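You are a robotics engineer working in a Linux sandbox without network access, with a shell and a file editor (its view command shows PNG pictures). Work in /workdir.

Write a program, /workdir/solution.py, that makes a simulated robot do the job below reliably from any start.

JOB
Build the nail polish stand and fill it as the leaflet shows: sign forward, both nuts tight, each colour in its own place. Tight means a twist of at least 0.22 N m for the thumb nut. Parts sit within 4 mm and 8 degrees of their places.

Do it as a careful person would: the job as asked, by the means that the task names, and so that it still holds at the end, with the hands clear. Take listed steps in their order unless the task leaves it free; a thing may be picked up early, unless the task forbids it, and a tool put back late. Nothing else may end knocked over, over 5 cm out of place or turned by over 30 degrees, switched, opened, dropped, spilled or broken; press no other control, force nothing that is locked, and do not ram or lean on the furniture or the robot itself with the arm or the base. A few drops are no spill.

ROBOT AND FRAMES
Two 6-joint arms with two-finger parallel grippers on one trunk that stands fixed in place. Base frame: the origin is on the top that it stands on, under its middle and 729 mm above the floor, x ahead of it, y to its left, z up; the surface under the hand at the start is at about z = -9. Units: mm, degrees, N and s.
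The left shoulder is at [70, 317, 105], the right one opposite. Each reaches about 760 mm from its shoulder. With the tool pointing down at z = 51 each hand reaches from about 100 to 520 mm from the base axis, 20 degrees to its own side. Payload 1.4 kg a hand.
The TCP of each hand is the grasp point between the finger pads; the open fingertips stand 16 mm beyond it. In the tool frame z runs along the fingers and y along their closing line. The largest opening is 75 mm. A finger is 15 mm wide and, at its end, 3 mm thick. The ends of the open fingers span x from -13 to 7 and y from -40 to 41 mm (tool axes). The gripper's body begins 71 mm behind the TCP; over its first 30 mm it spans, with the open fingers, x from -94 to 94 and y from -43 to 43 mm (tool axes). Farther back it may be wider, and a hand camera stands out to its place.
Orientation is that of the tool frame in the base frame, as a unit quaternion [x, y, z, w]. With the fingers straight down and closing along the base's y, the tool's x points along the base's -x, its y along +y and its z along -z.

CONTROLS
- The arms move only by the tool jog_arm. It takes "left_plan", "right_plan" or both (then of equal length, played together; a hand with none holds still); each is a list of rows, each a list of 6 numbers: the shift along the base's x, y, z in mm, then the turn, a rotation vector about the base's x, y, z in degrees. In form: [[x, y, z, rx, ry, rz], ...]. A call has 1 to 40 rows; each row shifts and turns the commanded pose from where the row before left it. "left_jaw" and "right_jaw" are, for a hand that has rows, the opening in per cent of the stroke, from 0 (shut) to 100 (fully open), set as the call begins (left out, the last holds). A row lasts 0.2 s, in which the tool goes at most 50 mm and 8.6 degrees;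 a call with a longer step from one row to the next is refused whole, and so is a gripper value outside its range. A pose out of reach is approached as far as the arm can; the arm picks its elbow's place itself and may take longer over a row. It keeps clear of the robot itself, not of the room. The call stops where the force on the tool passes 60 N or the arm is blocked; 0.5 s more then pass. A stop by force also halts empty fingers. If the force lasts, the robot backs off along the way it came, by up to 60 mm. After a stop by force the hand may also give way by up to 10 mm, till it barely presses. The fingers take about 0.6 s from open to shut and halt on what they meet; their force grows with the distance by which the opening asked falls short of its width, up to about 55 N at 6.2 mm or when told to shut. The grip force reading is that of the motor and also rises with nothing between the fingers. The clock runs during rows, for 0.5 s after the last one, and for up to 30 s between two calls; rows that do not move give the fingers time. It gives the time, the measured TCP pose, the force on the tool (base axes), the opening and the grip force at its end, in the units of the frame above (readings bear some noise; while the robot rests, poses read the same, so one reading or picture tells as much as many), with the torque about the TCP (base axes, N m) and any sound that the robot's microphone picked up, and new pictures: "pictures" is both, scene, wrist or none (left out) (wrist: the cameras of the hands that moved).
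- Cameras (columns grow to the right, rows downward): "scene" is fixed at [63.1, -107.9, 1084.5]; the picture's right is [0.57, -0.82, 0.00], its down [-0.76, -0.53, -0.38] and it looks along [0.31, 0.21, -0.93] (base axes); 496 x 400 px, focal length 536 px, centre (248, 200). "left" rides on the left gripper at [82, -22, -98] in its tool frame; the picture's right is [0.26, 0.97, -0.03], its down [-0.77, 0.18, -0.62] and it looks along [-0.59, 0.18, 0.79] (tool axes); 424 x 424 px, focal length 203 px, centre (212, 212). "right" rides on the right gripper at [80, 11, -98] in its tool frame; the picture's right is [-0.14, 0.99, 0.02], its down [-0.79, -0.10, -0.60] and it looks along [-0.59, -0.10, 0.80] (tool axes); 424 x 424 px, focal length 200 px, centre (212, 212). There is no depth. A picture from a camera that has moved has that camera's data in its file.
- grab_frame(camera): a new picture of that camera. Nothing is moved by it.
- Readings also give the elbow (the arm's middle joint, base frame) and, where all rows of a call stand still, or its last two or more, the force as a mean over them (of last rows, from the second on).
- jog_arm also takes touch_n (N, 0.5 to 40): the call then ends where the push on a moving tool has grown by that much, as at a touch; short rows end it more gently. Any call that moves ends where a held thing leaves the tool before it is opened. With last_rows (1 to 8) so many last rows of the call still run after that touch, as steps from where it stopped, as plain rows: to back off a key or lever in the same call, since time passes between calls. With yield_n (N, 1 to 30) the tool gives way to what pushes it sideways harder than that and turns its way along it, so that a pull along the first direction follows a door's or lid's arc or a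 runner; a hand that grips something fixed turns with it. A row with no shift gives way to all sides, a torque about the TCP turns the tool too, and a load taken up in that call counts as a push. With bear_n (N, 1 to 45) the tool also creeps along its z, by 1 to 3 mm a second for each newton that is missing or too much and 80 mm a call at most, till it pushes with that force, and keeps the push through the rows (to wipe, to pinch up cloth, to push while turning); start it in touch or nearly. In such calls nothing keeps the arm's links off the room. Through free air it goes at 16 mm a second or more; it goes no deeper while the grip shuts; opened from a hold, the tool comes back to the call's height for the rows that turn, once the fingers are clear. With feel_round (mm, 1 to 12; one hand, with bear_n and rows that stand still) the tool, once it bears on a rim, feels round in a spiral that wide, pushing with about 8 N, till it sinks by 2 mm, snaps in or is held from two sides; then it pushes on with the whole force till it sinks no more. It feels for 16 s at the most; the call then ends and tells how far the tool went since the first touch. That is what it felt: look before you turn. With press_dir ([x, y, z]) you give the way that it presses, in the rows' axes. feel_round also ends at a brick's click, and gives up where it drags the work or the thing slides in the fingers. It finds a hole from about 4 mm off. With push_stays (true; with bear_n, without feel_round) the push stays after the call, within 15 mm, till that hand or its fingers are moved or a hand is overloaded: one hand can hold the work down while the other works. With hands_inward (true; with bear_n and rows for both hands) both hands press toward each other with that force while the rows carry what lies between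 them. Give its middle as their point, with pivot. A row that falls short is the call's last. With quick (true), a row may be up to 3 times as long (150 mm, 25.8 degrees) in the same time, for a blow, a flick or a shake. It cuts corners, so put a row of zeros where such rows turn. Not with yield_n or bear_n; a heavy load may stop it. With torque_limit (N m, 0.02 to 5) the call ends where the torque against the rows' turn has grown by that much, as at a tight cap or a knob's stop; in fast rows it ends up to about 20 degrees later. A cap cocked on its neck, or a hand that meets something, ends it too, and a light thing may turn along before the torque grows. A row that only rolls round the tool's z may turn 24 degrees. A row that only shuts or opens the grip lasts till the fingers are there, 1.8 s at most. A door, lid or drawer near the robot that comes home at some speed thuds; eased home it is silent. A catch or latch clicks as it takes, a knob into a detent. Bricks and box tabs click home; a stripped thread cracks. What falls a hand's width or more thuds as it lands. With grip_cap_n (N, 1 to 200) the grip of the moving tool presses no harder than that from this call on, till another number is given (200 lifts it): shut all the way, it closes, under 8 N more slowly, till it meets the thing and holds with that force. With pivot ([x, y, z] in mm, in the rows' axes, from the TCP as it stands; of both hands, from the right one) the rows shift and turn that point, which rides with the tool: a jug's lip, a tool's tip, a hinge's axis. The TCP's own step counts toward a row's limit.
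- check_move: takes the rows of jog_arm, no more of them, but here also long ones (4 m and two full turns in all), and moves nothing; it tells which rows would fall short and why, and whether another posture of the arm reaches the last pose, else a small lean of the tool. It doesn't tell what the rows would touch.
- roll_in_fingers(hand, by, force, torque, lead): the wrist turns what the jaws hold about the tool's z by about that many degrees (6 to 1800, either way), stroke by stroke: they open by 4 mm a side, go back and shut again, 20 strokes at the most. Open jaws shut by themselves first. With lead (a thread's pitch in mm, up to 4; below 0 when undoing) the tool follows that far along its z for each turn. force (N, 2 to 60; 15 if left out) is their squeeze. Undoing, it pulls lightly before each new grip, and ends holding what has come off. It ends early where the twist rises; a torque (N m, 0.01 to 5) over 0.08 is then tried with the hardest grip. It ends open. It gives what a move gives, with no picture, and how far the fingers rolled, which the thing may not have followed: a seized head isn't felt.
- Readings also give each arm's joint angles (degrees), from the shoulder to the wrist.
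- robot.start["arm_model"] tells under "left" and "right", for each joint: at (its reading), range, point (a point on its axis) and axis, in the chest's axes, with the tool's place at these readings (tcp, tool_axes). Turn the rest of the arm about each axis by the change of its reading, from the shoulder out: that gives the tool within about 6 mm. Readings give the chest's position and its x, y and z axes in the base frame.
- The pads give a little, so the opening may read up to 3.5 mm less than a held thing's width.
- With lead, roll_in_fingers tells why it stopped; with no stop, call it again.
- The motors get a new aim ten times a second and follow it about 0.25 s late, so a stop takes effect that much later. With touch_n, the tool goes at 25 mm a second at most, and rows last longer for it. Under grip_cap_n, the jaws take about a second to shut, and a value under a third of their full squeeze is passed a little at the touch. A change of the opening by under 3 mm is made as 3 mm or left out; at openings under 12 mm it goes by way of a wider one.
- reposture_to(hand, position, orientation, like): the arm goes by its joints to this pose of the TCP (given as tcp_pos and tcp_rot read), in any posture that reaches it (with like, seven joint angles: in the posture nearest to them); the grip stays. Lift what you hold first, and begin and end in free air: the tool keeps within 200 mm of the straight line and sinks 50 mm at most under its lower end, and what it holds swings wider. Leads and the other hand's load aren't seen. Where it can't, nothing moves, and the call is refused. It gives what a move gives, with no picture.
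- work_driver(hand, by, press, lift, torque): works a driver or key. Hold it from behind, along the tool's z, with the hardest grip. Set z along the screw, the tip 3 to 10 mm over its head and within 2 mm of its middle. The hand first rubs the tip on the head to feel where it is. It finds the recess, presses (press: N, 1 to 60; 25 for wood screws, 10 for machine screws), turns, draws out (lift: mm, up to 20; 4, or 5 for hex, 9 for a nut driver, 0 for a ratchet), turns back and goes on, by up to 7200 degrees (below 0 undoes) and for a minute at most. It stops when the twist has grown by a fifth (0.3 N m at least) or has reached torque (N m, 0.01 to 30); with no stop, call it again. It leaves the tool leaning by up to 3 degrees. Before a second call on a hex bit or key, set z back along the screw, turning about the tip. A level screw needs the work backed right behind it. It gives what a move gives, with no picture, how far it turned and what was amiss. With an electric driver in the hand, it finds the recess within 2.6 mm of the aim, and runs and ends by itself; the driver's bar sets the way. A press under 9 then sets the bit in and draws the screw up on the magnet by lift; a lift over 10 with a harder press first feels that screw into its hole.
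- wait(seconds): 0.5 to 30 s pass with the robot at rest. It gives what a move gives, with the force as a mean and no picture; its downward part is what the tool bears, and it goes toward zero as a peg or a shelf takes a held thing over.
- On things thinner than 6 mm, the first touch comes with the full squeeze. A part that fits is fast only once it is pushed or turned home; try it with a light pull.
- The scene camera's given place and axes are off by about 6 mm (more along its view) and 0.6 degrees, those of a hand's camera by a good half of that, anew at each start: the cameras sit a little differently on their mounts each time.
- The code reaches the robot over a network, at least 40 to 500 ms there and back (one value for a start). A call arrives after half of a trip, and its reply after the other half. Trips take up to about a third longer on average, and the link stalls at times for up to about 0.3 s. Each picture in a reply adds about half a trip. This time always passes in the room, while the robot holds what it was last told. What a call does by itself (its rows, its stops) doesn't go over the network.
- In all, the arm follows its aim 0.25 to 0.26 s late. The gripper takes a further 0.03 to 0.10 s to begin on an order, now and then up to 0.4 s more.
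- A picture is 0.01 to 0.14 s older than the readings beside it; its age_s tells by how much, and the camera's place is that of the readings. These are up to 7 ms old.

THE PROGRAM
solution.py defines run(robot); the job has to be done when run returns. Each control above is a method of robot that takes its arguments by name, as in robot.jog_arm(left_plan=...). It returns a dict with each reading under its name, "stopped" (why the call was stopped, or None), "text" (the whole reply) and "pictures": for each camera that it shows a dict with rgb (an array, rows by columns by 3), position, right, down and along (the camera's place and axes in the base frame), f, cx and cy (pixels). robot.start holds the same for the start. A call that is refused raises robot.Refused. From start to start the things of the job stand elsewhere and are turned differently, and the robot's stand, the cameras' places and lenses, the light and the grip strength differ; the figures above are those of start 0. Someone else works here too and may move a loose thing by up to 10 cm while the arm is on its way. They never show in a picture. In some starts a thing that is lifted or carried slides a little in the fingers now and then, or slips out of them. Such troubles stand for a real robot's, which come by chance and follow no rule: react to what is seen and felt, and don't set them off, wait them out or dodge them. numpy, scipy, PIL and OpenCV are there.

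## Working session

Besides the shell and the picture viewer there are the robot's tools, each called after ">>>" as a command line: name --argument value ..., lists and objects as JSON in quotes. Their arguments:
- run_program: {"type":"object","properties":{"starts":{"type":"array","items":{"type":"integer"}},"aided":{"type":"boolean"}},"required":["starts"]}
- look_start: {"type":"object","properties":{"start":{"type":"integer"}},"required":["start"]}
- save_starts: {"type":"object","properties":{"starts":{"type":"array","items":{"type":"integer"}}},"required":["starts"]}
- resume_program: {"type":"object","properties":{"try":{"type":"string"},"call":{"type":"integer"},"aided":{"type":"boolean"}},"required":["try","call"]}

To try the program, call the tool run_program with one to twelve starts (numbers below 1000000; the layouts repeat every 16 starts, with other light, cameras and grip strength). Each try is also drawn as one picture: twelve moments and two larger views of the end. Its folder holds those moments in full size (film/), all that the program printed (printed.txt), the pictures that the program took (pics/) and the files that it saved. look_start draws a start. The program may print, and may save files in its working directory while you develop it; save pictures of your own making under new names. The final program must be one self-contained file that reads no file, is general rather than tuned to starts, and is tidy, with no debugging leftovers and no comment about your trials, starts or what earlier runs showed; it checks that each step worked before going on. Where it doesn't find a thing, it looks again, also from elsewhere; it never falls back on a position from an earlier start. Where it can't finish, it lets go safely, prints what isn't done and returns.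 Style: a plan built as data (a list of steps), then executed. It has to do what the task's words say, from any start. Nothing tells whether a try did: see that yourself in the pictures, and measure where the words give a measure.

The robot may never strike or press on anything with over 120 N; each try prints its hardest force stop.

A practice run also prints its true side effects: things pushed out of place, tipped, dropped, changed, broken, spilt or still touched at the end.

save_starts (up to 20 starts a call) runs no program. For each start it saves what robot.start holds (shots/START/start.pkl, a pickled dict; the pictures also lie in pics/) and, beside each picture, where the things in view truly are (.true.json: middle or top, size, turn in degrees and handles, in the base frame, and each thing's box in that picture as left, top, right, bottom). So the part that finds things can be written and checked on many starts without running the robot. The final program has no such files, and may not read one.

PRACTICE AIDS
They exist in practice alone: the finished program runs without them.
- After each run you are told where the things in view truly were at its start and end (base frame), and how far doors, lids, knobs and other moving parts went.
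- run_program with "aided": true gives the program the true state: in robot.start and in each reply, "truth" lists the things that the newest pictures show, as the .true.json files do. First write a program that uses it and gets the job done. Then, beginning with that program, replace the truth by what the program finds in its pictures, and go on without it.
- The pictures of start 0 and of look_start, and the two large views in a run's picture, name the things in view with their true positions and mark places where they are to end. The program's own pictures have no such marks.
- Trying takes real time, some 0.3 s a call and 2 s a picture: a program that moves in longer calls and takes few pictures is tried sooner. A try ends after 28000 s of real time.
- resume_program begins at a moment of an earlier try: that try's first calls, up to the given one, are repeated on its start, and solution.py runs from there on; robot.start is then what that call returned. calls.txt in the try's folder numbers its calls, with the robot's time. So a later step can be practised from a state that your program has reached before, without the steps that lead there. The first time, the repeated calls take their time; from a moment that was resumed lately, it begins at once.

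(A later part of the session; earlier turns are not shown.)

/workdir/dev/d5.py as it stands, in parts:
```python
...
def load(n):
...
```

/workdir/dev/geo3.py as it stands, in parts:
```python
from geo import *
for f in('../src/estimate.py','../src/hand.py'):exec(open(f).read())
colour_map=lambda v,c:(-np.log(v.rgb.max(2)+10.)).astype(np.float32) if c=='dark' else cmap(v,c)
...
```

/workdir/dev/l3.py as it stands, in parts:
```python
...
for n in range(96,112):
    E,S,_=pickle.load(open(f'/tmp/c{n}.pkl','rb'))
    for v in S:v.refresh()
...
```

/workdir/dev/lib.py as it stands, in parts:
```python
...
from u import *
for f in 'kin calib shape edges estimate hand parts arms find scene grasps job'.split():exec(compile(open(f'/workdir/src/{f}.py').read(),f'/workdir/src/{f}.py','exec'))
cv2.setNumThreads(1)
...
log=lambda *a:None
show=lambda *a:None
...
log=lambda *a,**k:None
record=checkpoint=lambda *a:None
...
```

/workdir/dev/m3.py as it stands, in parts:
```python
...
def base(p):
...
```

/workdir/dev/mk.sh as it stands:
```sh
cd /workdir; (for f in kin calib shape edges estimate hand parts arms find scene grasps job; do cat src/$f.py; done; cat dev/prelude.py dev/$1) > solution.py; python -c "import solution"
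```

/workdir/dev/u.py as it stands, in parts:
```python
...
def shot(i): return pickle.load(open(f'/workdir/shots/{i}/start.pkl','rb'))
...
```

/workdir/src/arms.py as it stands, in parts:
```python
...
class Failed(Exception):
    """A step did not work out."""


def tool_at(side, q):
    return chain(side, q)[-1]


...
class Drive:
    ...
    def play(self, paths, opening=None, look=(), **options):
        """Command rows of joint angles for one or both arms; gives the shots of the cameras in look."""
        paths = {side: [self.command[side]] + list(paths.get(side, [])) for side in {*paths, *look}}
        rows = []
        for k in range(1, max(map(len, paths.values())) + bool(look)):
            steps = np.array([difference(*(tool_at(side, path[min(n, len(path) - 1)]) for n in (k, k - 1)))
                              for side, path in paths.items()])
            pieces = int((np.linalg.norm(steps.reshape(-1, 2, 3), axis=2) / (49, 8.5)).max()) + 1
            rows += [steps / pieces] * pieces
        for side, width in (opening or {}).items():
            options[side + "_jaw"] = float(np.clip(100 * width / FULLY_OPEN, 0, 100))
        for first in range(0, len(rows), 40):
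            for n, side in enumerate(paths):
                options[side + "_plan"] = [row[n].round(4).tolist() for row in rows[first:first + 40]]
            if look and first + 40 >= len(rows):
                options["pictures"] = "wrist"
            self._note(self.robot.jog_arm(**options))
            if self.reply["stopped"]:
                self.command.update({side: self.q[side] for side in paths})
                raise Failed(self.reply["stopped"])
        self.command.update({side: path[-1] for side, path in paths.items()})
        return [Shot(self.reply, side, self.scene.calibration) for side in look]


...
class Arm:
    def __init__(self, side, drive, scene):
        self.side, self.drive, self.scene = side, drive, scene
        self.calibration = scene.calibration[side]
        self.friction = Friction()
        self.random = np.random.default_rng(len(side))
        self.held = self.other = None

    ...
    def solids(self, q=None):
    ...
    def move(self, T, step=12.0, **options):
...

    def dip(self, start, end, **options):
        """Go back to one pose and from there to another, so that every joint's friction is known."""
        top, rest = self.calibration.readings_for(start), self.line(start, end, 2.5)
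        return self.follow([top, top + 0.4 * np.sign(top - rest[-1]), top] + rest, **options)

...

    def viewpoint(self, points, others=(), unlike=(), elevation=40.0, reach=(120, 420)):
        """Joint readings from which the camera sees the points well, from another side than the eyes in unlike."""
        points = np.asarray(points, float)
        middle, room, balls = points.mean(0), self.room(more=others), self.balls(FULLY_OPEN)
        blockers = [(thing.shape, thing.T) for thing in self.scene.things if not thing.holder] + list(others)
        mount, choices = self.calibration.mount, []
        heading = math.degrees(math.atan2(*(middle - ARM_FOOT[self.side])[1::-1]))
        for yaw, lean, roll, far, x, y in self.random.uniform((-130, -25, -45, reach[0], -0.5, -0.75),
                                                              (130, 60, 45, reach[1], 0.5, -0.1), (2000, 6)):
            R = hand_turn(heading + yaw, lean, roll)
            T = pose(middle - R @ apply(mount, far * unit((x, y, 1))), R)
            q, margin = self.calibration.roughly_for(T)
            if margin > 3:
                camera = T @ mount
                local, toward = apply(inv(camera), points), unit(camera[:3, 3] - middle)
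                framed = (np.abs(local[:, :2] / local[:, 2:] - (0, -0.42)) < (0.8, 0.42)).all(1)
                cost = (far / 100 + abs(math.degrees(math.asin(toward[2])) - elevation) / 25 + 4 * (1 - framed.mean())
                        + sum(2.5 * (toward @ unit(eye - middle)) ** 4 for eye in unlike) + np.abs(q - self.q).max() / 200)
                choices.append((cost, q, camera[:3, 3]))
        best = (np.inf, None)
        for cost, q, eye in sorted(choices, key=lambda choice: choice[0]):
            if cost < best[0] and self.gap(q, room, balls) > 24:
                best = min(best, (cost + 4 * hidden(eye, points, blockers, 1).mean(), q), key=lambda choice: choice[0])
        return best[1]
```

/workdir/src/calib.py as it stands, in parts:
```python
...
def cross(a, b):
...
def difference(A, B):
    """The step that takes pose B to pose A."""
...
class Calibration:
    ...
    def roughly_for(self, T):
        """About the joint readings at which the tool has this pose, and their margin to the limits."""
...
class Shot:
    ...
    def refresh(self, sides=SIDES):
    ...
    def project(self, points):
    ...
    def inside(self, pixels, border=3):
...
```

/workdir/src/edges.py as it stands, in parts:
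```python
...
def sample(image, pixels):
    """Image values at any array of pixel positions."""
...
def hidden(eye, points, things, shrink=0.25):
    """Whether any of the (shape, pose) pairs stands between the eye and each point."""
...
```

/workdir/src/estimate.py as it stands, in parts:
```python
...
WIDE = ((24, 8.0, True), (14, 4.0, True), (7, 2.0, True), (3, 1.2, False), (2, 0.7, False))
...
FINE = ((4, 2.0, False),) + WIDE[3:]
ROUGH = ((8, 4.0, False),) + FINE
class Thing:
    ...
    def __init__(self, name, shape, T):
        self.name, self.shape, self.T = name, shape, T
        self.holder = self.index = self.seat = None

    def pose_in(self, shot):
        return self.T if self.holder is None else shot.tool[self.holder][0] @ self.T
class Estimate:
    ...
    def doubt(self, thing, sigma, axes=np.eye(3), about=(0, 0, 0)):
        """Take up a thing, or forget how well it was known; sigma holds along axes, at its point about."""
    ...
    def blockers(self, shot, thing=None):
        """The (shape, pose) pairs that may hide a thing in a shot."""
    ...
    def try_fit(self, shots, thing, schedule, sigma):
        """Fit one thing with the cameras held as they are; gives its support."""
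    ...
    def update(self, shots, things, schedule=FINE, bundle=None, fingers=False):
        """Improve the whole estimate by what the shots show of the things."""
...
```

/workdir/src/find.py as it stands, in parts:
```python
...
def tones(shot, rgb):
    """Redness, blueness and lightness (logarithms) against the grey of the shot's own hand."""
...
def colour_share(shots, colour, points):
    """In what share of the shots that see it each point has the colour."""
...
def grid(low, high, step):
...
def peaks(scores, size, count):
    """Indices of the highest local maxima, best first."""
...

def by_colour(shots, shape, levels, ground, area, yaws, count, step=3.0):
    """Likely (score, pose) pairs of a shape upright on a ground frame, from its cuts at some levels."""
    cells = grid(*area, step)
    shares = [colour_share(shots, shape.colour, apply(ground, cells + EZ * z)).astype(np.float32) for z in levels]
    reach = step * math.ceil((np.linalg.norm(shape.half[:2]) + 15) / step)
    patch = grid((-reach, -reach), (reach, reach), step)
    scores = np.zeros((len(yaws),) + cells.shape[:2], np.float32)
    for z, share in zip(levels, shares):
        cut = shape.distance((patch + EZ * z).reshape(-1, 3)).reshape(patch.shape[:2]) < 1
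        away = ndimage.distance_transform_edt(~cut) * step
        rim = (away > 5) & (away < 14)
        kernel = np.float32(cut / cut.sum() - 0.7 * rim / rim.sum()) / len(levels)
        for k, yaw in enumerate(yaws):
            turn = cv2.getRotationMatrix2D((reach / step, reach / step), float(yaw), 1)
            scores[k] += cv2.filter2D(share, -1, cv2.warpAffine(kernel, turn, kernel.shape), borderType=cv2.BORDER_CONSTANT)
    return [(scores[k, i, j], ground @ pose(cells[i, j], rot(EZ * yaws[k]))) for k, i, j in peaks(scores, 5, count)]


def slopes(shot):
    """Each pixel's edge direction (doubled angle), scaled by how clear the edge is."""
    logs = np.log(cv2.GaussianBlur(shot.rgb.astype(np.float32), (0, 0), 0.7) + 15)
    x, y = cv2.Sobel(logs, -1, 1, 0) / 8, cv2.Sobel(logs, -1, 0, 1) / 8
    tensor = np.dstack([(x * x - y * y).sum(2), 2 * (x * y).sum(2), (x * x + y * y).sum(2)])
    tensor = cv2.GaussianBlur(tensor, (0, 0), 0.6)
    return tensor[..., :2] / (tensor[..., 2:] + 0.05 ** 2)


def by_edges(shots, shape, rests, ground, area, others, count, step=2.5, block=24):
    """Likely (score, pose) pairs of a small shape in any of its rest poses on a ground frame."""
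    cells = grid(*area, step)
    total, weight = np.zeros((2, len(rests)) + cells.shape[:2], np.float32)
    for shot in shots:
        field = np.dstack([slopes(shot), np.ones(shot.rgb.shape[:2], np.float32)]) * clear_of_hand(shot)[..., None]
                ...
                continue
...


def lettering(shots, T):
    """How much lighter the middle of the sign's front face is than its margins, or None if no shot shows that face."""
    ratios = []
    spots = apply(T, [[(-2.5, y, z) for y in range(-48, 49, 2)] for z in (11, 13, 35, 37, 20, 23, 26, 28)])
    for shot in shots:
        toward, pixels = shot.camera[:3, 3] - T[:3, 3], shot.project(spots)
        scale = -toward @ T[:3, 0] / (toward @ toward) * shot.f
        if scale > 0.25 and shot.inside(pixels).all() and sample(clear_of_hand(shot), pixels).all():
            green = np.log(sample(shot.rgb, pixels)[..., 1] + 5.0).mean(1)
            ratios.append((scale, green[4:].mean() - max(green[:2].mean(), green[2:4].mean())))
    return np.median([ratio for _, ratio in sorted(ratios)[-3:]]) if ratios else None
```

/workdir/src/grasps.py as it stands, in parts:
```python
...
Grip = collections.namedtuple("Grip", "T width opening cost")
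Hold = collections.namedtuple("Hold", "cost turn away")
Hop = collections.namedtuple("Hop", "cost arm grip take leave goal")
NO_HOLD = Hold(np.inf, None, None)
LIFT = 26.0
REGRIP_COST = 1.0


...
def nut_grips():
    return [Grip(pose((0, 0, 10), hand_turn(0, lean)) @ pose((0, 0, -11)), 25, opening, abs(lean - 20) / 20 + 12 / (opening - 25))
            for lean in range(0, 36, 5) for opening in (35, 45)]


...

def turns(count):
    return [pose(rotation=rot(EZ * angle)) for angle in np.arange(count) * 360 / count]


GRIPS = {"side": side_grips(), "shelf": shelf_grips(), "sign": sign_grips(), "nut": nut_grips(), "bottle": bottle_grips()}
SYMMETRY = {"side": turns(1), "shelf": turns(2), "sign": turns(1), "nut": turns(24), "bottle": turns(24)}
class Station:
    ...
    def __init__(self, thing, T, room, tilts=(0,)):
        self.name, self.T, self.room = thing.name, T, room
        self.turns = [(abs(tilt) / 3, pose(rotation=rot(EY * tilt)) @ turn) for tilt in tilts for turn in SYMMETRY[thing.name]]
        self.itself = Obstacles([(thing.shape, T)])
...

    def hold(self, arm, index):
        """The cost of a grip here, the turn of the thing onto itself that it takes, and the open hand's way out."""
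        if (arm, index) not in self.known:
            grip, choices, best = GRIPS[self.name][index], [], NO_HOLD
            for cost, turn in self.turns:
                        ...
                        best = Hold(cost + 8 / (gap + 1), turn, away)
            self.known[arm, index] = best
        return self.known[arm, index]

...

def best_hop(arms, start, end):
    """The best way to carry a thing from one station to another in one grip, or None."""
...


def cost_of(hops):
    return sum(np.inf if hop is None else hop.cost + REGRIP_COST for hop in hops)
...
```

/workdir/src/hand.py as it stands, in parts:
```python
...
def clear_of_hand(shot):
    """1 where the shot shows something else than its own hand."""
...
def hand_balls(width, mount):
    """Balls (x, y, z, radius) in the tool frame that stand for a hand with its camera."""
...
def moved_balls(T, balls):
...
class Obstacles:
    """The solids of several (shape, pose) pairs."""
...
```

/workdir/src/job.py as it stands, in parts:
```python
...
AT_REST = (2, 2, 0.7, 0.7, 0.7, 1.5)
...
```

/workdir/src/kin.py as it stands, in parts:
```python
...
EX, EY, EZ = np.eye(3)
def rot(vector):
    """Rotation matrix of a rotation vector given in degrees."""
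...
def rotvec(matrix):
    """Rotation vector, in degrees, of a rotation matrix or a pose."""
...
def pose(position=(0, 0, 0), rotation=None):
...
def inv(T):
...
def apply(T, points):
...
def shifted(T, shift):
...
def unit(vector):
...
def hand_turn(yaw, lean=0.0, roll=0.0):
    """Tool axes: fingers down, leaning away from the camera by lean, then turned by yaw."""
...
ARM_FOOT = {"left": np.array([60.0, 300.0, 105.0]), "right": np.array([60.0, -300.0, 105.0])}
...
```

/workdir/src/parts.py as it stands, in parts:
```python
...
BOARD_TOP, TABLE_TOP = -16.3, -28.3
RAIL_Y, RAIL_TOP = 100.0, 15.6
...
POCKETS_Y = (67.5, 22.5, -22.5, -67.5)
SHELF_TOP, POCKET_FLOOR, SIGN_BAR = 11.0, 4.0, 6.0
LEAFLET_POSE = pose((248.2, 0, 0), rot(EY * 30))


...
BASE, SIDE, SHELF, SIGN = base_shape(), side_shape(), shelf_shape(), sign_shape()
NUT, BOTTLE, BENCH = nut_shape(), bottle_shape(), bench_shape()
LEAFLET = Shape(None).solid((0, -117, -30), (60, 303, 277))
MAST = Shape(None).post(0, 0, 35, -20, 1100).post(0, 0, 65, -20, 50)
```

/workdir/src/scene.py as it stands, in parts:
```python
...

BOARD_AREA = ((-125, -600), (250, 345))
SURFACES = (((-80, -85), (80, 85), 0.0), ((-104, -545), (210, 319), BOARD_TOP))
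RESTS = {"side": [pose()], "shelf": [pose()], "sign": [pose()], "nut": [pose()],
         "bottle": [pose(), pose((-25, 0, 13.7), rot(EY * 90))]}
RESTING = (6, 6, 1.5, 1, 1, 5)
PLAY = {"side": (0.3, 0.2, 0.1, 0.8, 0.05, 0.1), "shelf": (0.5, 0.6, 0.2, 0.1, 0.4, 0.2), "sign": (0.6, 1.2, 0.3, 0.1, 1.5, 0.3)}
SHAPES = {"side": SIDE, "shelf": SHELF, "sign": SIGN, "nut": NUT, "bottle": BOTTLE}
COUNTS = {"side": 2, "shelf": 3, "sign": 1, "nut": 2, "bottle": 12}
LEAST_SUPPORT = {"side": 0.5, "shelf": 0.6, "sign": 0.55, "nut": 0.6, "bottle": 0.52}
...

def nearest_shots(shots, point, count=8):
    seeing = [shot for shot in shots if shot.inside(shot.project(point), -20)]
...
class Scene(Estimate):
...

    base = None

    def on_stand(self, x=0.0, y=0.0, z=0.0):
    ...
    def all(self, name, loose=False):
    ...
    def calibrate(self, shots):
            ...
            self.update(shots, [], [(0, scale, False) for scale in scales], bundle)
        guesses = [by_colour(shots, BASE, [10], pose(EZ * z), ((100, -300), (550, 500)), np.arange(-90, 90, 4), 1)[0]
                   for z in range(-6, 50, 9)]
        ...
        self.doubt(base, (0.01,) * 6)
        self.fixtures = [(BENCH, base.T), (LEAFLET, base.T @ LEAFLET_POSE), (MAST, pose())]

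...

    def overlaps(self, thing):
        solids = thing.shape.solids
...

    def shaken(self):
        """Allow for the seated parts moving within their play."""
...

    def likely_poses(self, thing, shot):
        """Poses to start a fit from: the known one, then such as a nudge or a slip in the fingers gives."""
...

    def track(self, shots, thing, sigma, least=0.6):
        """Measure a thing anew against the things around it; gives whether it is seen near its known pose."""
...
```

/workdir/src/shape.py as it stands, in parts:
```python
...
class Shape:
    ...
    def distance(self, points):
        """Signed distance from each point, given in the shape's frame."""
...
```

```bash
cd /workdir; cat > src/colours.py <<'E'


# ---------------------------------------------------------------- the colours

# Redness, blueness and lightness of each polish: in its bottle against the hand, and in print against the paper.
POLISH = {"red": ((0.86, -0.06, 0.67), (0.50, 0.05, -0.55)),
          "orange": ((0.53, -0.71, 0.81), (0.40, -0.25, -0.25)),
          "yellow": ((0.12, -1.04, 0.84), (0.10, -0.45, -0.30)),
          "green": ((-0.47, -0.67, 0.52), (-0.20, -0.20, -0.55)),
          "teal": ((-0.78, -0.05, 0.65), (-0.35, 0.00, -0.50)),
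          "blue": ((-0.12, 0.62, 0.64), (0.00, 0.35, -0.65)),
          "purple": ((0.37, 0.52, 0.45), (0.20, 0.35, -0.65)),
          "pink": ((0.37, 0.15, 0.85), (0.30, 0.15, -0.20)),
          "brown": ((0.26, -0.29, 0.32), (0.15, -0.05, -0.80)),
          "black": ((0.06, -0.16, -0.11), (0.00, 0.00, -1.10)),
          "grey": ((0.00, -0.02, 0.37), (0.00, 0.00, -0.70)),
          "white": ((0.01, -0.03, 0.84), (0.00, 0.00, -0.30))}
IN_BOTTLE, IN_PRINT = np.array(list(POLISH.values())).transpose(1, 0, 2)
TONE_WEIGHTS = np.array([1, 1, 0.5])

# The bottles in the leaflet's view from above, row by row from the back and from the left.
PRINTED_RINGS = np.array([(0, 18 - 17 * column, 32 - 16.5 * row) for row in range(3) for column in range(4)])


def name_colours(seen, palette):
    """Give each tone a colour of its own; also tells the misfit, and by how much the next best naming is worse."""
    costs = spatial.distance.cdist(seen * TONE_WEIGHTS, palette * TONE_WEIGHTS, "sqeuclidean")
    chosen = optimize.linear_sum_assignment(costs)
    others = []
    for pair in zip(*chosen):
        barred = costs.copy()
        barred[pair] = 99
        others.append(barred[optimize.linear_sum_assignment(barred)].sum())
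    return [list(POLISH)[k] for k in chosen[1]], costs[chosen].sum(), min(others) - costs[chosen].sum()


def body_tone(shot, T, blockers):
    """The tones of a bottle's polish and a one, all times how well the shot shows it."""
    eye = shot.camera[:3, 3]
    toward = unit(apply(inv(T), eye) * (1, 1, 0))
    points = apply(T, [rot(EZ * angle) @ toward * 14 + EZ * z for angle in range(-40, 41, 20) for z in range(17, 30, 4)])
    pixels = shot.project(points)
    shown = shot.inside(pixels) & (sample(clear_of_hand(shot), pixels) > 0) & ~hidden(eye, points, blockers, -2)
    if shown.sum() < 6:
        return np.zeros(4)
    scale = T[:3, :3] @ toward @ unit(eye - points[0]) * min(shot.f / np.linalg.norm(eye - points[0]), 1.2)
    return np.r_[tones(shot, np.median(sample(shot.rgb, pixels[shown]), 0)), 1] * shown.sum() * scale ** 2


def printed_tones(shot, leaflet, step=0.5, stray=40):
    """The tones of the leaflet's twelve rings against the paper, and where their middle is; None if they are not seen."""
    cells = grid((-50 - stray, -20 - stray), (35 + stray, 50 + stray), step)[..., [2, 0, 1]]
    pixels = shot.project(apply(leaflet, cells))
    shown = shot.inside(pixels, 10) & (sample(cv2.erode(clear_of_hand(shot), np.ones((19, 19), np.uint8)), pixels) > 0)
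    sheet = np.log(sample(cv2.GaussianBlur(shot.rgb, (0, 0), 0.7), pixels) + np.float32(6))
    radii = np.linalg.norm(grid((-9, -9), (9, 9), step), axis=2)
    cap, ring, paper = (cv2.filter2D(sheet, -1, np.float32(zone / zone.sum()))
                        for zone in (radii < 1.6, (radii > 3) & (radii < 4.8), (radii > 7) & (radii < 9)))
    ringlike = (np.minimum(cap, paper) - ring).mean(2)
    spots = np.round((PRINTED_RINGS - cells[0, 0])[:, 1:] / step).astype(int)
    reach = round(stray / step)
    scores = np.sort([(ringlike - ~shown * 9.0)[i - reach:i + reach, j - reach:j + reach] for i, j in spots], 0)[:7].mean(0)
    if scores.max() < 0.01:
        return None
    spots = tuple((spots + np.unravel_index(scores.argmax(), scores.shape) - reach).T)
    red, green, blue = logs = (ring[spots] - paper[spots]).T
    return np.c_[red - green, blue - green, logs.max(0)] * -0.7 / logs.mean(), cells[spots].mean(0), scores.max()
E
sed -i "s/parts arms find scene/parts arms find colours scene/" dev/lib.py dev/mk.sh
cd dev; cat > l2.py <<'E'
from lib import *
out=[]
for n in range(96,112):
    E,S,_=pickle.load(open(f'/tmp/c{n}.pkl','rb'));L=E.base.T@LEAFLET_POSE
    P=apply(L,PRINTED_RINGS-EX);R=[]
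    for v in S:
        v.refresh();r=printed_tones(v,L)
        if r and not hidden(v.camera[:3,3],P,E.blockers(v),-5).any():R.append(r)
    R.sort(key=lambda r:-r[2])
    for r in R[:2]:
        c=name_colours(r[0],IN_PRINT);print(n,(r[1]-PRINTED_RINGS.mean(0))[1:],'%.2f'%r[2],' '.join(x[:3]+x[-1] for x in c[0]),'%.2f %.3f'%c[1:]);out.append((r[0],c[0],r[2]))
for k in POLISH:
    a=np.array([t[c.index(k)] for t,c,s in out if s>.04]);print(k,np.median(a,0),a.std(0))
E
python l2.py
```

```text
red nan nan
orange nan nan
yellow nan nan
green nan nan
teal nan nan
blue nan nan
purple nan nan
pink nan nan
brown nan nan
black nan nan
grey nan nan
white nan nan
numpy/_core/fromnumeric.py:3860: RuntimeWarning: Mean of empty slice.
  return _methods._mean(a, axis=axis, dtype=dtype,
numpy/_core/_methods.py:144: RuntimeWarning: invalid value encountered in scalar divide
  ret = ret.dtype.type(ret / rcount)
numpy/_core/_methods.py:222: RuntimeWarning: Degrees of freedom <= 0 for slice
  ret = _var(a, axis=axis, dtype=dtype, out=out, ddof=ddof,
numpy/_core/_methods.py:180: RuntimeWarning: invalid value encountered in divide
  arrmean = um.true_divide(arrmean, div, out=arrmean,
numpy/_core/_methods.py:214: RuntimeWarning: invalid value encountered in scalar divide
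  ret = ret.dtype.type(ret / rcount)
```

```bash
cd /workdir/dev; sed -i 's/ringlike = (np.minimum(cap, paper) - ring).mean(2)/ringlike = ((cap + paper) \/ 2 - ring).mean(2)/' ../src/colours.py; sed -i 's/E.blockers(v),-5/[(t.shape,t.T) for t in E.things],-2/' l2.py; python l2.py 2>&1 | tail -45
```

```text
96 [-0.5 -0.5] 0.44 whie grey pure blak blue bron orae pink redd teal yelw gren 0.08 0.062
96 [-1.  -1.5] 0.37 whie grey pure blak blue bron orae pink redd teal yelw gren 0.19 0.049
97 [1.  0.5] 0.19 whie grey pure blak blue bron orae pink redd teal yelw gren 0.23 0.044
97 [-1.  0.] 0.10 whie grey pure blak blue bron orae pink redd teal yelw gren 0.41 0.011
98 [-2.   0.5] 0.11 whie grey orae blak pure blue teal pink redd bron yelw gren 0.46 0.033
98 [0.5 0. ] 0.11 whie grey orae blak pure blue teal pink redd bron yelw gren 0.24 0.023
99 [1.5 0.5] 0.27 whie grey orae blak pure blue teal pink redd bron yelw gren 0.16 0.037
99 [-18.5  14. ] 0.02 redd orae pink yelw grey bron blak whie blue teal pure gren 0.53 0.004
100 [-19.   -0.5] 0.15 grey blue blak pure teal orae redd pink gren yelw bron whie 0.46 0.007
100 [-2.5 -2. ] 0.03 whie grey blue blak pure teal orae pink redd gren yelw bron 0.35 0.030
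101 [-22.   0.] 0.10 grey orae blak blue pure teal redd pink bron yelw gren whie 0.51 0.011
101 [-0.5  0. ] 0.07 whie grey orae blak blue pure teal pink bron redd yelw gren 0.63 0.010
102 [1.  0.5] 0.18 whie grey pure blak gren blue bron pink redd teal yelw orae 0.22 0.032
102 [-2.5 -0.5] 0.07 whie grey pure blak gren blue bron pink redd teal yelw orae 0.30 0.030
103 [0. 0.] 0.18 whie grey orae blak pure blue teal pink redd bron yelw gren 0.42 0.026
103 [-1.5  0.5] 0.02 whie teal yelw blak blue pure grey redd pink bron orae gren 0.95 0.006
104 [1. 0.] 0.26 whie grey pure blak orae teal gren pink redd blue yelw bron 0.15 0.045
104 [-2.5 -0.5] 0.13 whie grey pure blak orae teal gren pink redd blue yelw bron 0.63 0.017
105 [  0.5 -17. ] 0.10 pure blue teal pink redd bron yelw blak grey gren whie orae 1.25 0.002
105 [-2.  -0.5] 0.01 whie grey orae blak pure blue teal pink redd bron yelw gren 0.49 0.024
106 [15.5  0.5] 0.33 whie grey pure blak orae teal gren pink redd blue yelw bron 0.07 0.068
106 [12.5  0.5] 0.06 whie grey blue blak orae teal gren pink redd pure yelw bron 0.66 0.004
107 [-1.5  0.5] 0.10 whie grey pure blak orae teal gren pink redd blue yelw bron 0.62 0.017
107 [-19.   14.5] 0.03 redd orae pink yelw bron blue blak grey teal gren pure whie 0.62 0.010
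108 [-0.5 -1. ] 0.27 whie grey pure blak blue bron orae pink redd teal yelw gren 0.22 0.045
108 [-0.5  0. ] 0.15 whie grey pure blak blue bron orae pink redd teal yelw gren 0.55 0.016
109 [ 0.5 -0.5] 0.14 whie grey pure blak gren blue bron pink redd teal yelw orae 0.41 0.007
109 [17.  13.5] 0.01 yelw orae pink redd blue teal grey bron whie gren pure blak 0.62 0.001
110 [ 0.5 -0.5] 0.09 whie grey blue blak orae teal gren pink redd pure yelw bron 0.50 0.007
110 [-19.  15.] 0.02 redd orae pink yelw grey blak gren blue teal bron pure whie 0.62 0.006
111 [-1.   0.5] 0.13 whie grey pure blak bron orae blue pink redd teal yelw gren 0.32 0.032
111 [-0.5  0. ] 0.03 whie grey pure blak bron orae blue pink redd teal yelw gren 0.51 0.024
red [ 0.27 -0.02 -0.6 ] [0.11 0.06 0.12]
orange [ 0.27 -0.12 -0.41] [0.1  0.05 0.13]
yellow [ 0.08 -0.31 -0.36] [0.04 0.08 0.06]
green [-0.16 -0.16 -0.71] [0.06 0.06 0.18]
teal [-0.24 -0.01 -0.6 ] [0.1  0.03 0.08]
blue [-0.01  0.23 -0.7 ] [0.03 0.12 0.17]
purple [ 0.06  0.16 -0.72] [0.07 0.11 0.13]
pink [ 0.24  0.1  -0.35] [0.09 0.05 0.09]
brown [ 0.06 -0.04 -0.85] [0.05 0.04 0.12]
black [-0.05 -0.01 -0.94] [0.06 0.05 0.09]
grey [-0.05 -0.   -0.68] [0.03 0.03 0.18]
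white [-0.04 -0.01 -0.21] [0.03 0.02 0.13]
```

```bash
cd /workdir; cp -r src /tmp/src_ctx4; python - <<'E'
import re
def sub(f,a,b):
    s=open('src/'+f).read();assert s.count(a)==1,(f,a,s.count(a));open('src/'+f,'w').write(s.replace(a,b))
def between(f,a,b,new):
    s=open('src/'+f).read();i=s.index(a);j=s.index(b,i) if b else len(s);open('src/'+f,'w').write(s[:i]+new+s[j:])

# colours
between('colours.py','# The bottles in the leaflet','def name_colours','''# The leaflet's view from above: its bottles, row by row from the back and from the left, and its two nuts.
PRINTED_RINGS = np.array([(0, 18 - 17 * column, 32 - 16.5 * row) for row in range(3) for column in range(4)])
PRINTED_NUTS = np.array([(0, 30.5, 44.5), (0, -45.5, 44.5)])


''')
between('colours.py','def printed_tones',None,'''def printed_tones(shot, leaflet, step=0.5, stray=50):
    """The tones of the leaflet's twelve rings against the paper and the leaflet's pose, or None if they are not seen."""
    cells = grid((-55 - stray, -10 - stray), (40 + stray, 55 + stray), step)[..., [2, 0, 1]]
    pixels = shot.project(apply(leaflet, cells))
    unseen = ~shot.inside(pixels, 10) | (sample(cv2.erode(clear_of_hand(shot), np.ones((19, 19), np.uint8)), pixels) == 0)
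    sheet = np.log(sample(cv2.GaussianBlur(shot.rgb, (0, 0), 0.7), pixels) + np.float32(6))
    radii = np.linalg.norm(grid((-9, -9), (9, 9), step), axis=2)
    cap, ring, paper = (cv2.filter2D(sheet, -1, np.float32(zone / zone.sum()))
                        for zone in (radii < 1.6, (radii > 2.9) & (radii < 4.8), (radii > 7) & (radii < 9)))
    rings, nuts = (np.round((points - cells[0, 0])[:, 1:] / step).astype(int) for points in (PRINTED_RINGS, PRINTED_NUTS))
    reach = round(stray / step)

    def around(likeness, spots):
        return np.sort([(likeness - 9 * unseen)[i - reach:i + reach, j - reach:j + reach] for i, j in spots], 0)

    scores = np.minimum(around(((cap + paper) / 2 - ring).mean(2), rings)[:7].mean(0), 2 * around((ring - paper) @ (0, 1, -1), nuts)[0])
    if scores.max() < 0.06:
        return None
    shift = np.subtract(np.unravel_index(scores.argmax(), scores.shape), reach)
    red, green, blue = logs = (ring - paper)[tuple((rings + shift).T)].T
    return np.c_[red - green, blue - green, logs.max(0)] * -0.7 / logs.mean(), leaflet @ pose((0, *shift * step))
''')

# find
between('find.py','def by_colour','def slopes','''def by_colour(shots, shape, rest, levels, ground, area, yaws, count, step=3.0):
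    """Likely (score, pose) pairs of a shape in a rest pose on a ground frame, from its cuts at some levels."""
    cells = grid(*area, step)
    shares = [colour_share(shots, shape.colour, apply(ground, cells + EZ * z)).astype(np.float32) for z in levels]
    reach = step * math.ceil((np.linalg.norm(apply(rest, shape.edges[:, :3])[:, :2], axis=1).max() + 15) / step)
    patch = grid((-reach, -reach), (reach, reach), step)
    scores = np.zeros((len(yaws),) + cells.shape[:2], np.float32)
    for z, share in zip(levels, shares):
        cut = shape.distance(apply(inv(rest), patch + EZ * z).reshape(-1, 3)).reshape(patch.shape[:2]) < 1
        away = ndimage.distance_transform_edt(~cut) * step
        rim = (away > 5) & (away < 14)
        kernel = np.float32(cut / cut.sum() - 0.7 * rim / rim.sum()) / len(levels)
        for k, yaw in enumerate(yaws):
            turn = cv2.getRotationMatrix2D((reach / step, reach / step), float(yaw), 1)
            scores[k] += cv2.filter2D(share, -1, cv2.warpAffine(kernel, turn, kernel.shape), borderType=cv2.BORDER_CONSTANT)
    return [(scores[k, i, j], ground @ pose(cells[i, j], rot(EZ * yaws[k])) @ rest) for k, i, j in peaks(scores, 5, count)]


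''')
sub('find.py','''def by_edges(shots, shape, rests, ground, area, others, count, step=2.5, block=24):
    """Likely (score, pose) pairs of a small shape in any of its rest poses on a ground frame."""
    cells = grid(*area, step)
''','''def by_edges(shots, shape, rests, ground, cells, others, count, block=24):
    """Likely (score, pose) pairs of a small shape in any of its rest poses on the cells of a ground frame."""
''')

# estimate
sub('estimate.py','''        self.holder = self.index = self.seat = None
''','''        self.holder = self.index = self.seat = None
        self.tone = np.array([0, 0, 0.005, 0.01])
''')

# arms
sub('arms.py','''    """A step did not work out."""
''','''    """A step did not work out."""


class Stopped(Failed):
    """The robot ended a move early."""
''')
sub('arms.py','raise Failed(self.reply["stopped"])','raise Stopped(self.reply["stopped"])')
sub('arms.py','self.held = self.other = None','self.held = self.other = self.grasp = self.way_out = None')
sub('arms.py','''    def dip(self, start, end''','''    def lift(self, height, step):
        """Go straight up, and once more if friction keeps the hand back."""
        goal = shifted(self.tool, EZ * height)
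        self.move(goal, step)
        short = goal[2, 3] - self.tool[2, 3]
        if short > 4:
            self.move(shifted(goal, EZ * min(short, 10)), step)

    def dip(self, start, end''')
between('arms.py','    def viewpoint(',None,'''    def viewpoint(self, points, others=(), unlike=(), elevation=40.0, reach=(120, 420), facing=(0, 0, 0)):
        """Joint readings from which the camera sees the points well, from another side than the eyes in unlike."""
        points = np.asarray(points, float)
        middle, room, balls = points.mean(0), self.room(more=others), self.balls()
        blockers = [(thing.shape, thing.T) for thing in self.scene.things if not thing.holder] + list(others)
        mount, tools, choices = self.calibration.mount, [self.tool], []
        heading = math.degrees(math.atan2(*(middle - ARM_FOOT[self.side])[1::-1]))
        for yaw, lean, roll, far, x, y in self.random.uniform((-130, -25, -45, reach[0], -0.5, -0.75),
                                                              (130, 75, 45, reach[1], 0.5, -0.1), (2000, 6)):
            R = hand_turn(heading + yaw, lean, roll)
            tools.append(pose(middle - R @ apply(mount, far * unit((x, y, 1))), R))
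        for T in tools:
            q, margin = (self.q, 99) if T is tools[0] else self.calibration.roughly_for(T)
            if margin > 3:
                camera = T @ mount
                local, toward = apply(inv(camera), points), unit(camera[:3, 3] - middle)
                framed = (np.abs(local[:, :2] / np.maximum(local[:, 2:], 1) - (0, -0.42)) < (0.8, 0.45)).all(1)
                cost = (max(np.linalg.norm(local.mean(0)), reach[0]) / 100 + abs(math.degrees(math.asin(toward[2])) - elevation) / 25
                        + 6 * (1 - framed.mean()) + sum(2.5 * (toward @ unit(eye - middle)) ** 4 for eye in unlike)
                        - 4 * toward @ facing + np.abs(q - self.q).max() / 200 + 0.6 * (q is not self.q))
                choices.append((cost, q, camera[:3, 3]))
        best = (np.inf, None)
        for cost, q, eye in sorted(choices, key=lambda choice: choice[0]):
            if cost < best[0] and self.gap(q, room, balls) > 24:
                best = min(best, (cost + 4 * hidden(eye, points, blockers, 1).mean(), q), key=lambda choice: choice[0])
        return best[1]
''')

# scene
between('scene.py','BOARD_AREA =','RESTING =','''BOARD_AREA = ((-125, -600), (250, 345))
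FREE_AREA = ((-104, -545), (210, 319))
FALLEN = {"side": [pose((0, 70 * way, 3), rot(EX * 90 * way)) for way in (-1, 1)], "shelf": [], "sign": [],
          "nut": [pose((0, 0, 14), rot(EX * 180))], "bottle": [pose((-25, 0, 13.3), rot(EY * 90))]}
''')
sub('scene.py','''def nearest_shots(''','''def turns(count):
    return [pose(rotation=rot(EZ * angle)) for angle in np.arange(count) * 360 / count]


def nearest_shots(''')
sub('grasps.py','''def turns(count):
    return [pose(rotation=rot(EZ * angle)) for angle in np.arange(count) * 360 / count]


''','')
sub('scene.py','    base = None\n','    base = bench = support = None\n')
sub('scene.py','by_colour(shots, BASE, [10],','by_colour(shots, BASE, pose(), [10],')
between('scene.py','        self.fixtures = [(BENCH','    def overlaps','''        self.bench = base.T
        self.fixtures = [(BENCH, self.bench), (LEAFLET, self.bench @ LEAFLET_POSE), (MAST, pose())]

    def ground(self, area, step=2.5):
        """A grid over an area of the bench, each cell at the height of the broad top there."""
        cells = grid(*area, step) + EZ * TABLE_TOP
        for shape, T in [(BENCH, self.bench)] + [(thing.shape, thing.T) for thing in self.things if not thing.holder]:
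            local = apply(inv(T) @ self.bench, cells)
            for solid in shape.solids[shape.solids[:, 3:5].min(1) > 20]:
                over = (np.abs(local - solid[:3]) < solid[3:6])[..., :2].all(-1)
                cells[over, 2] = np.maximum(cells[over, 2], solid[2] + solid[5] + T[2, 3] - self.bench[2, 3])
        return cells

    def candidates(self, shots, name, rest, area, count):
        """(score, pose) pairs at which a part of this kind may be in this rest pose."""
        board, shape, upright = shifted(self.bench, EZ * BOARD_TOP), SHAPES[name], rest[2, 2] > 0.9
        if name in ("nut", "bottle"):
            others = [(thing.shape, thing.T) for thing in self.things if not thing.holder] + self.fixtures
            rests = [turn @ rest for turn in turns(1 if abs(rest[2, 2]) > 0.9 else 36)]
            return by_edges(shots, shape, rests, self.bench, self.ground(area), others, 2 * count + 4)
        if name == "side":
            return by_colour(shots, shape, rest, (35, 60, 100) if upright else (5,), board, area, np.arange(0, 360, 5), 8)
        levels = (10,) if name == "shelf" else (5, 30)
        return [guess for lift in (10, 0) for guess in
                by_colour(shots, shape, rest, levels, shifted(board, EZ * lift), area, np.arange(-90, 90, 4), 2 * count + 2)]

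    def missing(self, name):
        return COUNTS[name] - len(self.all(name))

    def find(self, shots, name, area, rests=(pose(),)):
        """Take up the parts of a kind that are not yet known, as far as the shots show them."""
        shape, sigma = SHAPES[name], (8, 8, 3, 4, 4, 6) if name == "side" or len(rests) > 1 else RESTING
        schedule = {"side": ROUGH, "shelf": WIDE[1:], "sign": WIDE[1:]}.get(name, FINE)
        guesses = [T for rest in rests for _, T in self.candidates(shots, name, rest, area, self.missing(name))]

        def merit(thing):
            if self.overlaps(thing):
                return 0
            support = self.try_fit(nearest_shots(shots, apply(thing.T, shape.centre)), thing, schedule, sigma)
            return 0 if self.overlaps(thing) else share(support)

        for thing in sorted((Thing(name, shape, T) for T in guesses), key=merit, reverse=True):
            if self.missing(name) and merit(thing) > LEAST_SUPPORT[name]:
                self.doubt(thing, sigma)
                support = self.update(nearest_shots(shots, apply(thing.T, shape.centre)), [thing], FINE[1:])
                log("found", name, (inv(self.base.T) @ thing.T)[:3, 3], rotvec(inv(self.base.T) @ thing.T), share(support[thing]))  # DEV
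                if name == "sign":
                    self.face_sign(shots, thing)

    def face_sign(self, shots, sign):
        """Turn the sign's frame so that its front is the lettered face; gives whether that was so already."""
        front, back = (lettering(shots, sign.T @ turn) for turn in turns(2))
        log("lettering", front, back)  # DEV
        if back > front:
            sign.T = sign.T @ turns(2)[1]
        return back <= front

    def note_colours(self, shots, bottles):
        for shot, bottle in itertools.product(shots, bottles):
            bottle.tone = bottle.tone + body_tone(shot, bottle.pose_in(shot), self.blockers(shot, bottle))

    def bottles_by_colour(self):
        bottles = self.all("bottle")
        return dict(zip(name_colours([bottle.tone[:3] / bottle.tone[3] for bottle in bottles], IN_BOTTLE)[0], bottles))

    def free_places(self, thing, random, count=150):
        """Poses at which a thing can be set down on the board; a side needs a slot."""
        if thing.name == "side":
            slots = [self.on_stand(0, y, 0) for y in (-RAIL_Y, RAIL_Y)]
            others = [other.T[:3, 3] for other in self.all("side") if other is not thing]
            yield from (T for T in slots if all(np.linalg.norm(T[:3, 3] - other) > 30 for other in others))
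            return
        others = Obstacles([(other.shape, other.T) for other in self.things if other is not thing and not other.holder]
                           + self.fixtures)
        rests = [pose()] + FALLEN["bottle"] * (thing.name == "bottle")
        for _ in range(40 * count):
            place = pose((*random.uniform(*FREE_AREA), BOARD_TOP), rot(EZ * random.uniform(0, 360))) @ rests[random.integers(len(rests))]
            balls = moved_balls(place, thing.shape.balls())
            if (balls[:, :2] > FREE_AREA[0]).all() and (balls[:, :2] < FREE_AREA[1]).all():
                balls[:, 2], balls[:, 3] = np.maximum(balls[:, 2], BOARD_TOP + 16), 0
                if others.gap(moved_balls(self.bench, balls)) > 15.5:
                    count -= 1
                    yield self.bench @ place
            if not count:
                break

''')
between('scene.py','    def shaken(','    def likely_poses','''    def shaken(self, slide=0.2):
        """Allow for the stand sliding on the board, and for the seated parts moving within their play."""
        together = np.zeros((len(self.covariance), 3))
        for thing in self.things:
            if thing.seat:
                swing = np.r_[cross(EZ, (thing.T - self.base.T)[:3, 3]), np.degrees(EZ)] / 150
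                together[thing.index:thing.index + 6] = slide * np.c_[np.eye(6, 2), swing]
                if thing.name in PLAY:
                    self.doubt(thing, PLAY[thing.name], self.base.T[:3, :3])
        self.covariance += together @ together.T

''')
between('scene.py','    def track(',None,'''    def align(self, shots):
        """Bring new shots into line with the things at rest."""
        covariance = self.covariance.copy()
        self.support = self.update(shots, [thing for thing in self.things if not thing.holder], ROUGH[:3])
        self.covariance = covariance

    def refit(self, shots, thing, sigma, least):
        """Look for a thing at its likely poses; gives whether it is at one."""
        before, best = thing.T, (least, None)
        for T, schedule in itertools.product(self.likely_poses(thing, shots[0]), (FINE, WIDE[1:] if thing.shape.colour else ROUGH)):
            thing.T = T
            support = self.try_fit(shots, thing, schedule, np.multiply(sigma, 2))
            best = max(best, (support[0] / (support[1] + 4) - 0.03 * (T is not before), thing.T), key=lambda pair: pair[0])
            if best[0] > (0.85 if schedule is FINE else 0.75):
                break
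        thing.T = before if best[1] is None else best[1]
        log("track" if best[1] is not None else "LOST", thing.name, difference(thing.T, before), "%.2f%s" % (best[0], "*" * (T is not before)), support[1])  # DEV
        return best[1] is not None

    def track(self, shots, thing, sigma):
        """Measure a thing anew against the things around it; gives whether it is seen near its known pose."""
        record(self, shots, thing, sigma)  # DEV
        self.align(shots)
        seen = self.refit(shots, thing, sigma, 0.5 if thing.name == "bottle" else 0.6)
        if seen:
            self.doubt(thing, sigma)
        others = [other for other in self.things if other is not thing and not other.holder
                  and not (thing.holder and other.name == "bottle")]
        self.support.update(self.update(shots, [thing] * seen + others, FINE[1:]))
        show(self, shots)  # DEV
        return seen

    def gone(self, shots, point, within=170):
        """The loose things near a point that the shots should show plainly, but don't."""
        doubtful = [thing for thing, (good, total) in self.support.items() if total > 40 and good < 0.3 * total
                    and not thing.seat and not thing.holder and np.linalg.norm(thing.T[:3, 3] - point) < within]
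        return [thing for thing in doubtful if not self.refit(shots, thing, AT_REST, 0.42)]
''')
sub('scene.py','RESTING = (6, 6, 1.5, 1, 1, 5)\n','RESTING = (6, 6, 1.5, 1, 1, 5)\nAT_REST = (2, 2, 0.7, 0.7, 0.7, 1.5)\nIN_HAND = (1.5, 0.4, 1.5, 0.7, 2.5, 0.7)\n')
sub('scene.py','"sign": (0.6, 1.2, 0.3, 0.1, 1.5, 0.3)}','\n        "sign": (0.6, 1.2, 0.3, 0.1, 1.5, 0.3), "nut": (0.6, 1.2, 0.5, 0.3, 0.3, 0.3)}')
between('find.py','def lettering',None,'''def lettering(shots, T):
    """The evidence that the sign's front face bears its light lettering: below zero if it is plain, zero if unseen."""
    ratios = []
    spots = apply(T, [[(-2.5, y, z) for y in range(-48, 49, 2)] for z in (11, 13, 35, 37, 20, 23, 26, 28)])
    for shot in shots:
        toward, pixels = shot.camera[:3, 3] - T[:3, 3], shot.project(spots)
        scale = -toward @ T[:3, 0] / (toward @ toward) * shot.f
        if scale > 0.25 and shot.inside(pixels).all() and sample(clear_of_hand(shot), pixels).all():
            green = np.log(sample(shot.rgb, pixels)[..., 1] + 5.0).mean(1)
            ratios.append((scale, green[4:].mean() - max(green[:2].mean(), green[2:4].mean()) - 0.08))
    return np.median([ratio for _, ratio in sorted(ratios)[-3:]]) if ratios else 0.0
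''')

# grasps
sub('grasps.py','''        self.name, self.T, self.room = thing.name, T, room
''','''        self.grips, self.T, self.room = GRIPS[thing.name], T, room
''')
sub('grasps.py','def hold(self, arm, index):','def hold(self, arm, grip):')
sub('grasps.py','''        if (arm, index) not in self.known:
            grip, choices, best = GRIPS[self.name][index], [], NO_HOLD''','''        if (arm, id(grip)) not in self.known:
            choices, best = [], NO_HOLD''')
sub('grasps.py','''            self.known[arm, index] = best
        return self.known[arm, index]''','''            self.known[arm, id(grip)] = best
        return self.known[arm, id(grip)]''')
between('grasps.py','def best_hop(','def cost_of','''class InHand:
    """The station of a thing that an arm holds already."""

    def __init__(self, arm):
        self.arm, self.known = arm, {}
        self.grips = [arm.grasp._replace(T=inv(arm.held.T), cost=0)]

    def hold(self, arm, grip):
        return Hold(0.7, pose(), None) if arm is self.arm and grip is self.grips[0] else NO_HOLD


def best_hop(arms, start, end):
    """The best way to carry a thing from one station to another in one grip, or None."""
    best = None
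    first, second = (end, start) if len(end.known) > len(start.known) else (start, end)
    for grip, arm in itertools.product(sorted(start.grips, key=lambda grip: grip.cost), arms):
        limit = np.inf if best is None else best.cost
        if grip.cost + 1.4 < limit and grip.cost + first.hold(arm, grip).cost + 0.7 < limit:
            cost = grip.cost + first.hold(arm, grip).cost + second.hold(arm, grip).cost
            if cost < limit:
                best = Hop(cost, arm, grip, start.hold(arm, grip), end.hold(arm, grip), end.T)
    return best


''')
open('src/grasps.py','a').write('''

def best_stroke(arms, T, room):
    """The arm, the grip and the yaw from which a nut at this pose is best turned clockwise by a stroke."""
    choices, yaws = [], np.arange(0, -360, -7.5)
    for arm, grip in itertools.product(arms, GRIPS["nut"][::2]):
        balls, ease = hand_balls(grip.opening, arm.calibration.mount), []
        for yaw in yaws:
            tool = pose(T[:3, 3], rot(EZ * yaw)) @ grip.T
            q, margin = arm.calibration.roughly_for(shifted(tool, EZ * 14))
            gap = min(room.gap(moved_balls(tool, balls[balls[:, 2] < 5])), arm.gap(q, room, balls[-1:])) if margin > 0 else 0
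            ease.append(min(margin, 1.5 * gap, 12) - abs(q[1] - 10) / 20)
        choices += [(np.roll(ease, -k)[:round(STROKE / 7.5) + 1].min(), arm, grip, yaw) for k, yaw in enumerate(yaws)]
    return max(choices, key=lambda choice: choice[0])
''')
sub('grasps.py','LIFT = 26.0\n','LIFT = 26.0\nSTROKE = 90.0\n')
sub('grasps.py','Grip(pose((0, 0, 10), hand_turn(0, lean)) @ pose((0, 0, -11)), 25,','Grip(pose((0, 0, 10), hand_turn(0, lean)) @ pose((0, 0, -11)), 24,')
sub('parts.py','SHELF_TOP, POCKET_FLOOR, SIGN_BAR = 11.0, 4.0, 6.0\n','SHELF_TOP, POCKET_FLOOR, SIGN_BAR = 11.0, 4.0, 6.0\nTHREAD_START, PITCH = 157.0, 0.8\n')
E
cat > dev/ed.py <<'E'
def sub(f,a,b):
    s=open('/workdir/src/'+f).read();assert s.count(a)==1,(f,a,s.count(a));open('/workdir/src/'+f,'w').write(s.replace(a,b))
def between(f,a,b,new):
    s=open('/workdir/src/'+f).read();i=s.index(a);j=s.index(b,i) if b else len(s);open('/workdir/src/'+f,'w').write(s[:i]+new+s[j:])
E
cat dev/d3.py
```

```text
from lib import *
def fm(h):
    if h is None:return '---'
    G=h.grip.T;return '%s%.1f(%d,%d|%d)'%(h.arm.side[0].upper(),h.cost,G[0,3],G[1,3] or G[2,3],round(np.degrees(np.arctan2(-G[2,0],-G[2,2]))))
for n in map(int,sys.argv[1:]):
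    E,S,d=pickle.load(open(f'/tmp/c{n}.pkl','rb'));E.fixtures=[(BENCH,E.base.T),E.fixtures[1],(MAST,pose())];D,A=mkarms(E,d);t0=time.process_time();o=str(n)
    rng=np.random.default_rng(0)
    for name,seat in [('side',(0,100,0)),('side',(0,-100,0))]+[('shelf',(x,0,z)) for x,z in STEPS[::-1]]+[('sign',(67,0,146)),('nut',(67,100,160)),('nut',(67,-100,160))]:
        c=[];t1=time.process_time()
        for t in E.all(name,True):
            r=A[0].room([t]);a,b=Station(t,t.T,r),Station(t,E.on_stand(*seat),r,(0,-4,-8,-11) if name=='sign' else (0,));c.append(([best_hop(A,a,b)],t,a,b,r))
        if not c:continue
        h,t=min(c,key=lambda x:cost_of(x[0]))[:2]
        if cost_of(h)>9:
            for _,u,a,b,r in sorted(c,key=lambda x:x[1].T[0,3]):
                g=best_hops(A,a,b,(Station(u,T,r) for T in E.free_places(u,rng)))
                if g and cost_of(g)<cost_of(h):h,t=g,u;break
        o+=' '+name[:2]+':'+'>'.join(map(fm,h))+(' [%d,%d,%d %.0fs]'%(*(inv(E.base.T)@h[0].goal)[:2,3],yaw_of(h[0].goal),time.process_time()-t1) if len(h)>1 else '')
        t.T=E.on_stand(*seat);t.seat=seat
    print(o,'t%.0f'%(time.process_time()-t0),flush=True)
```

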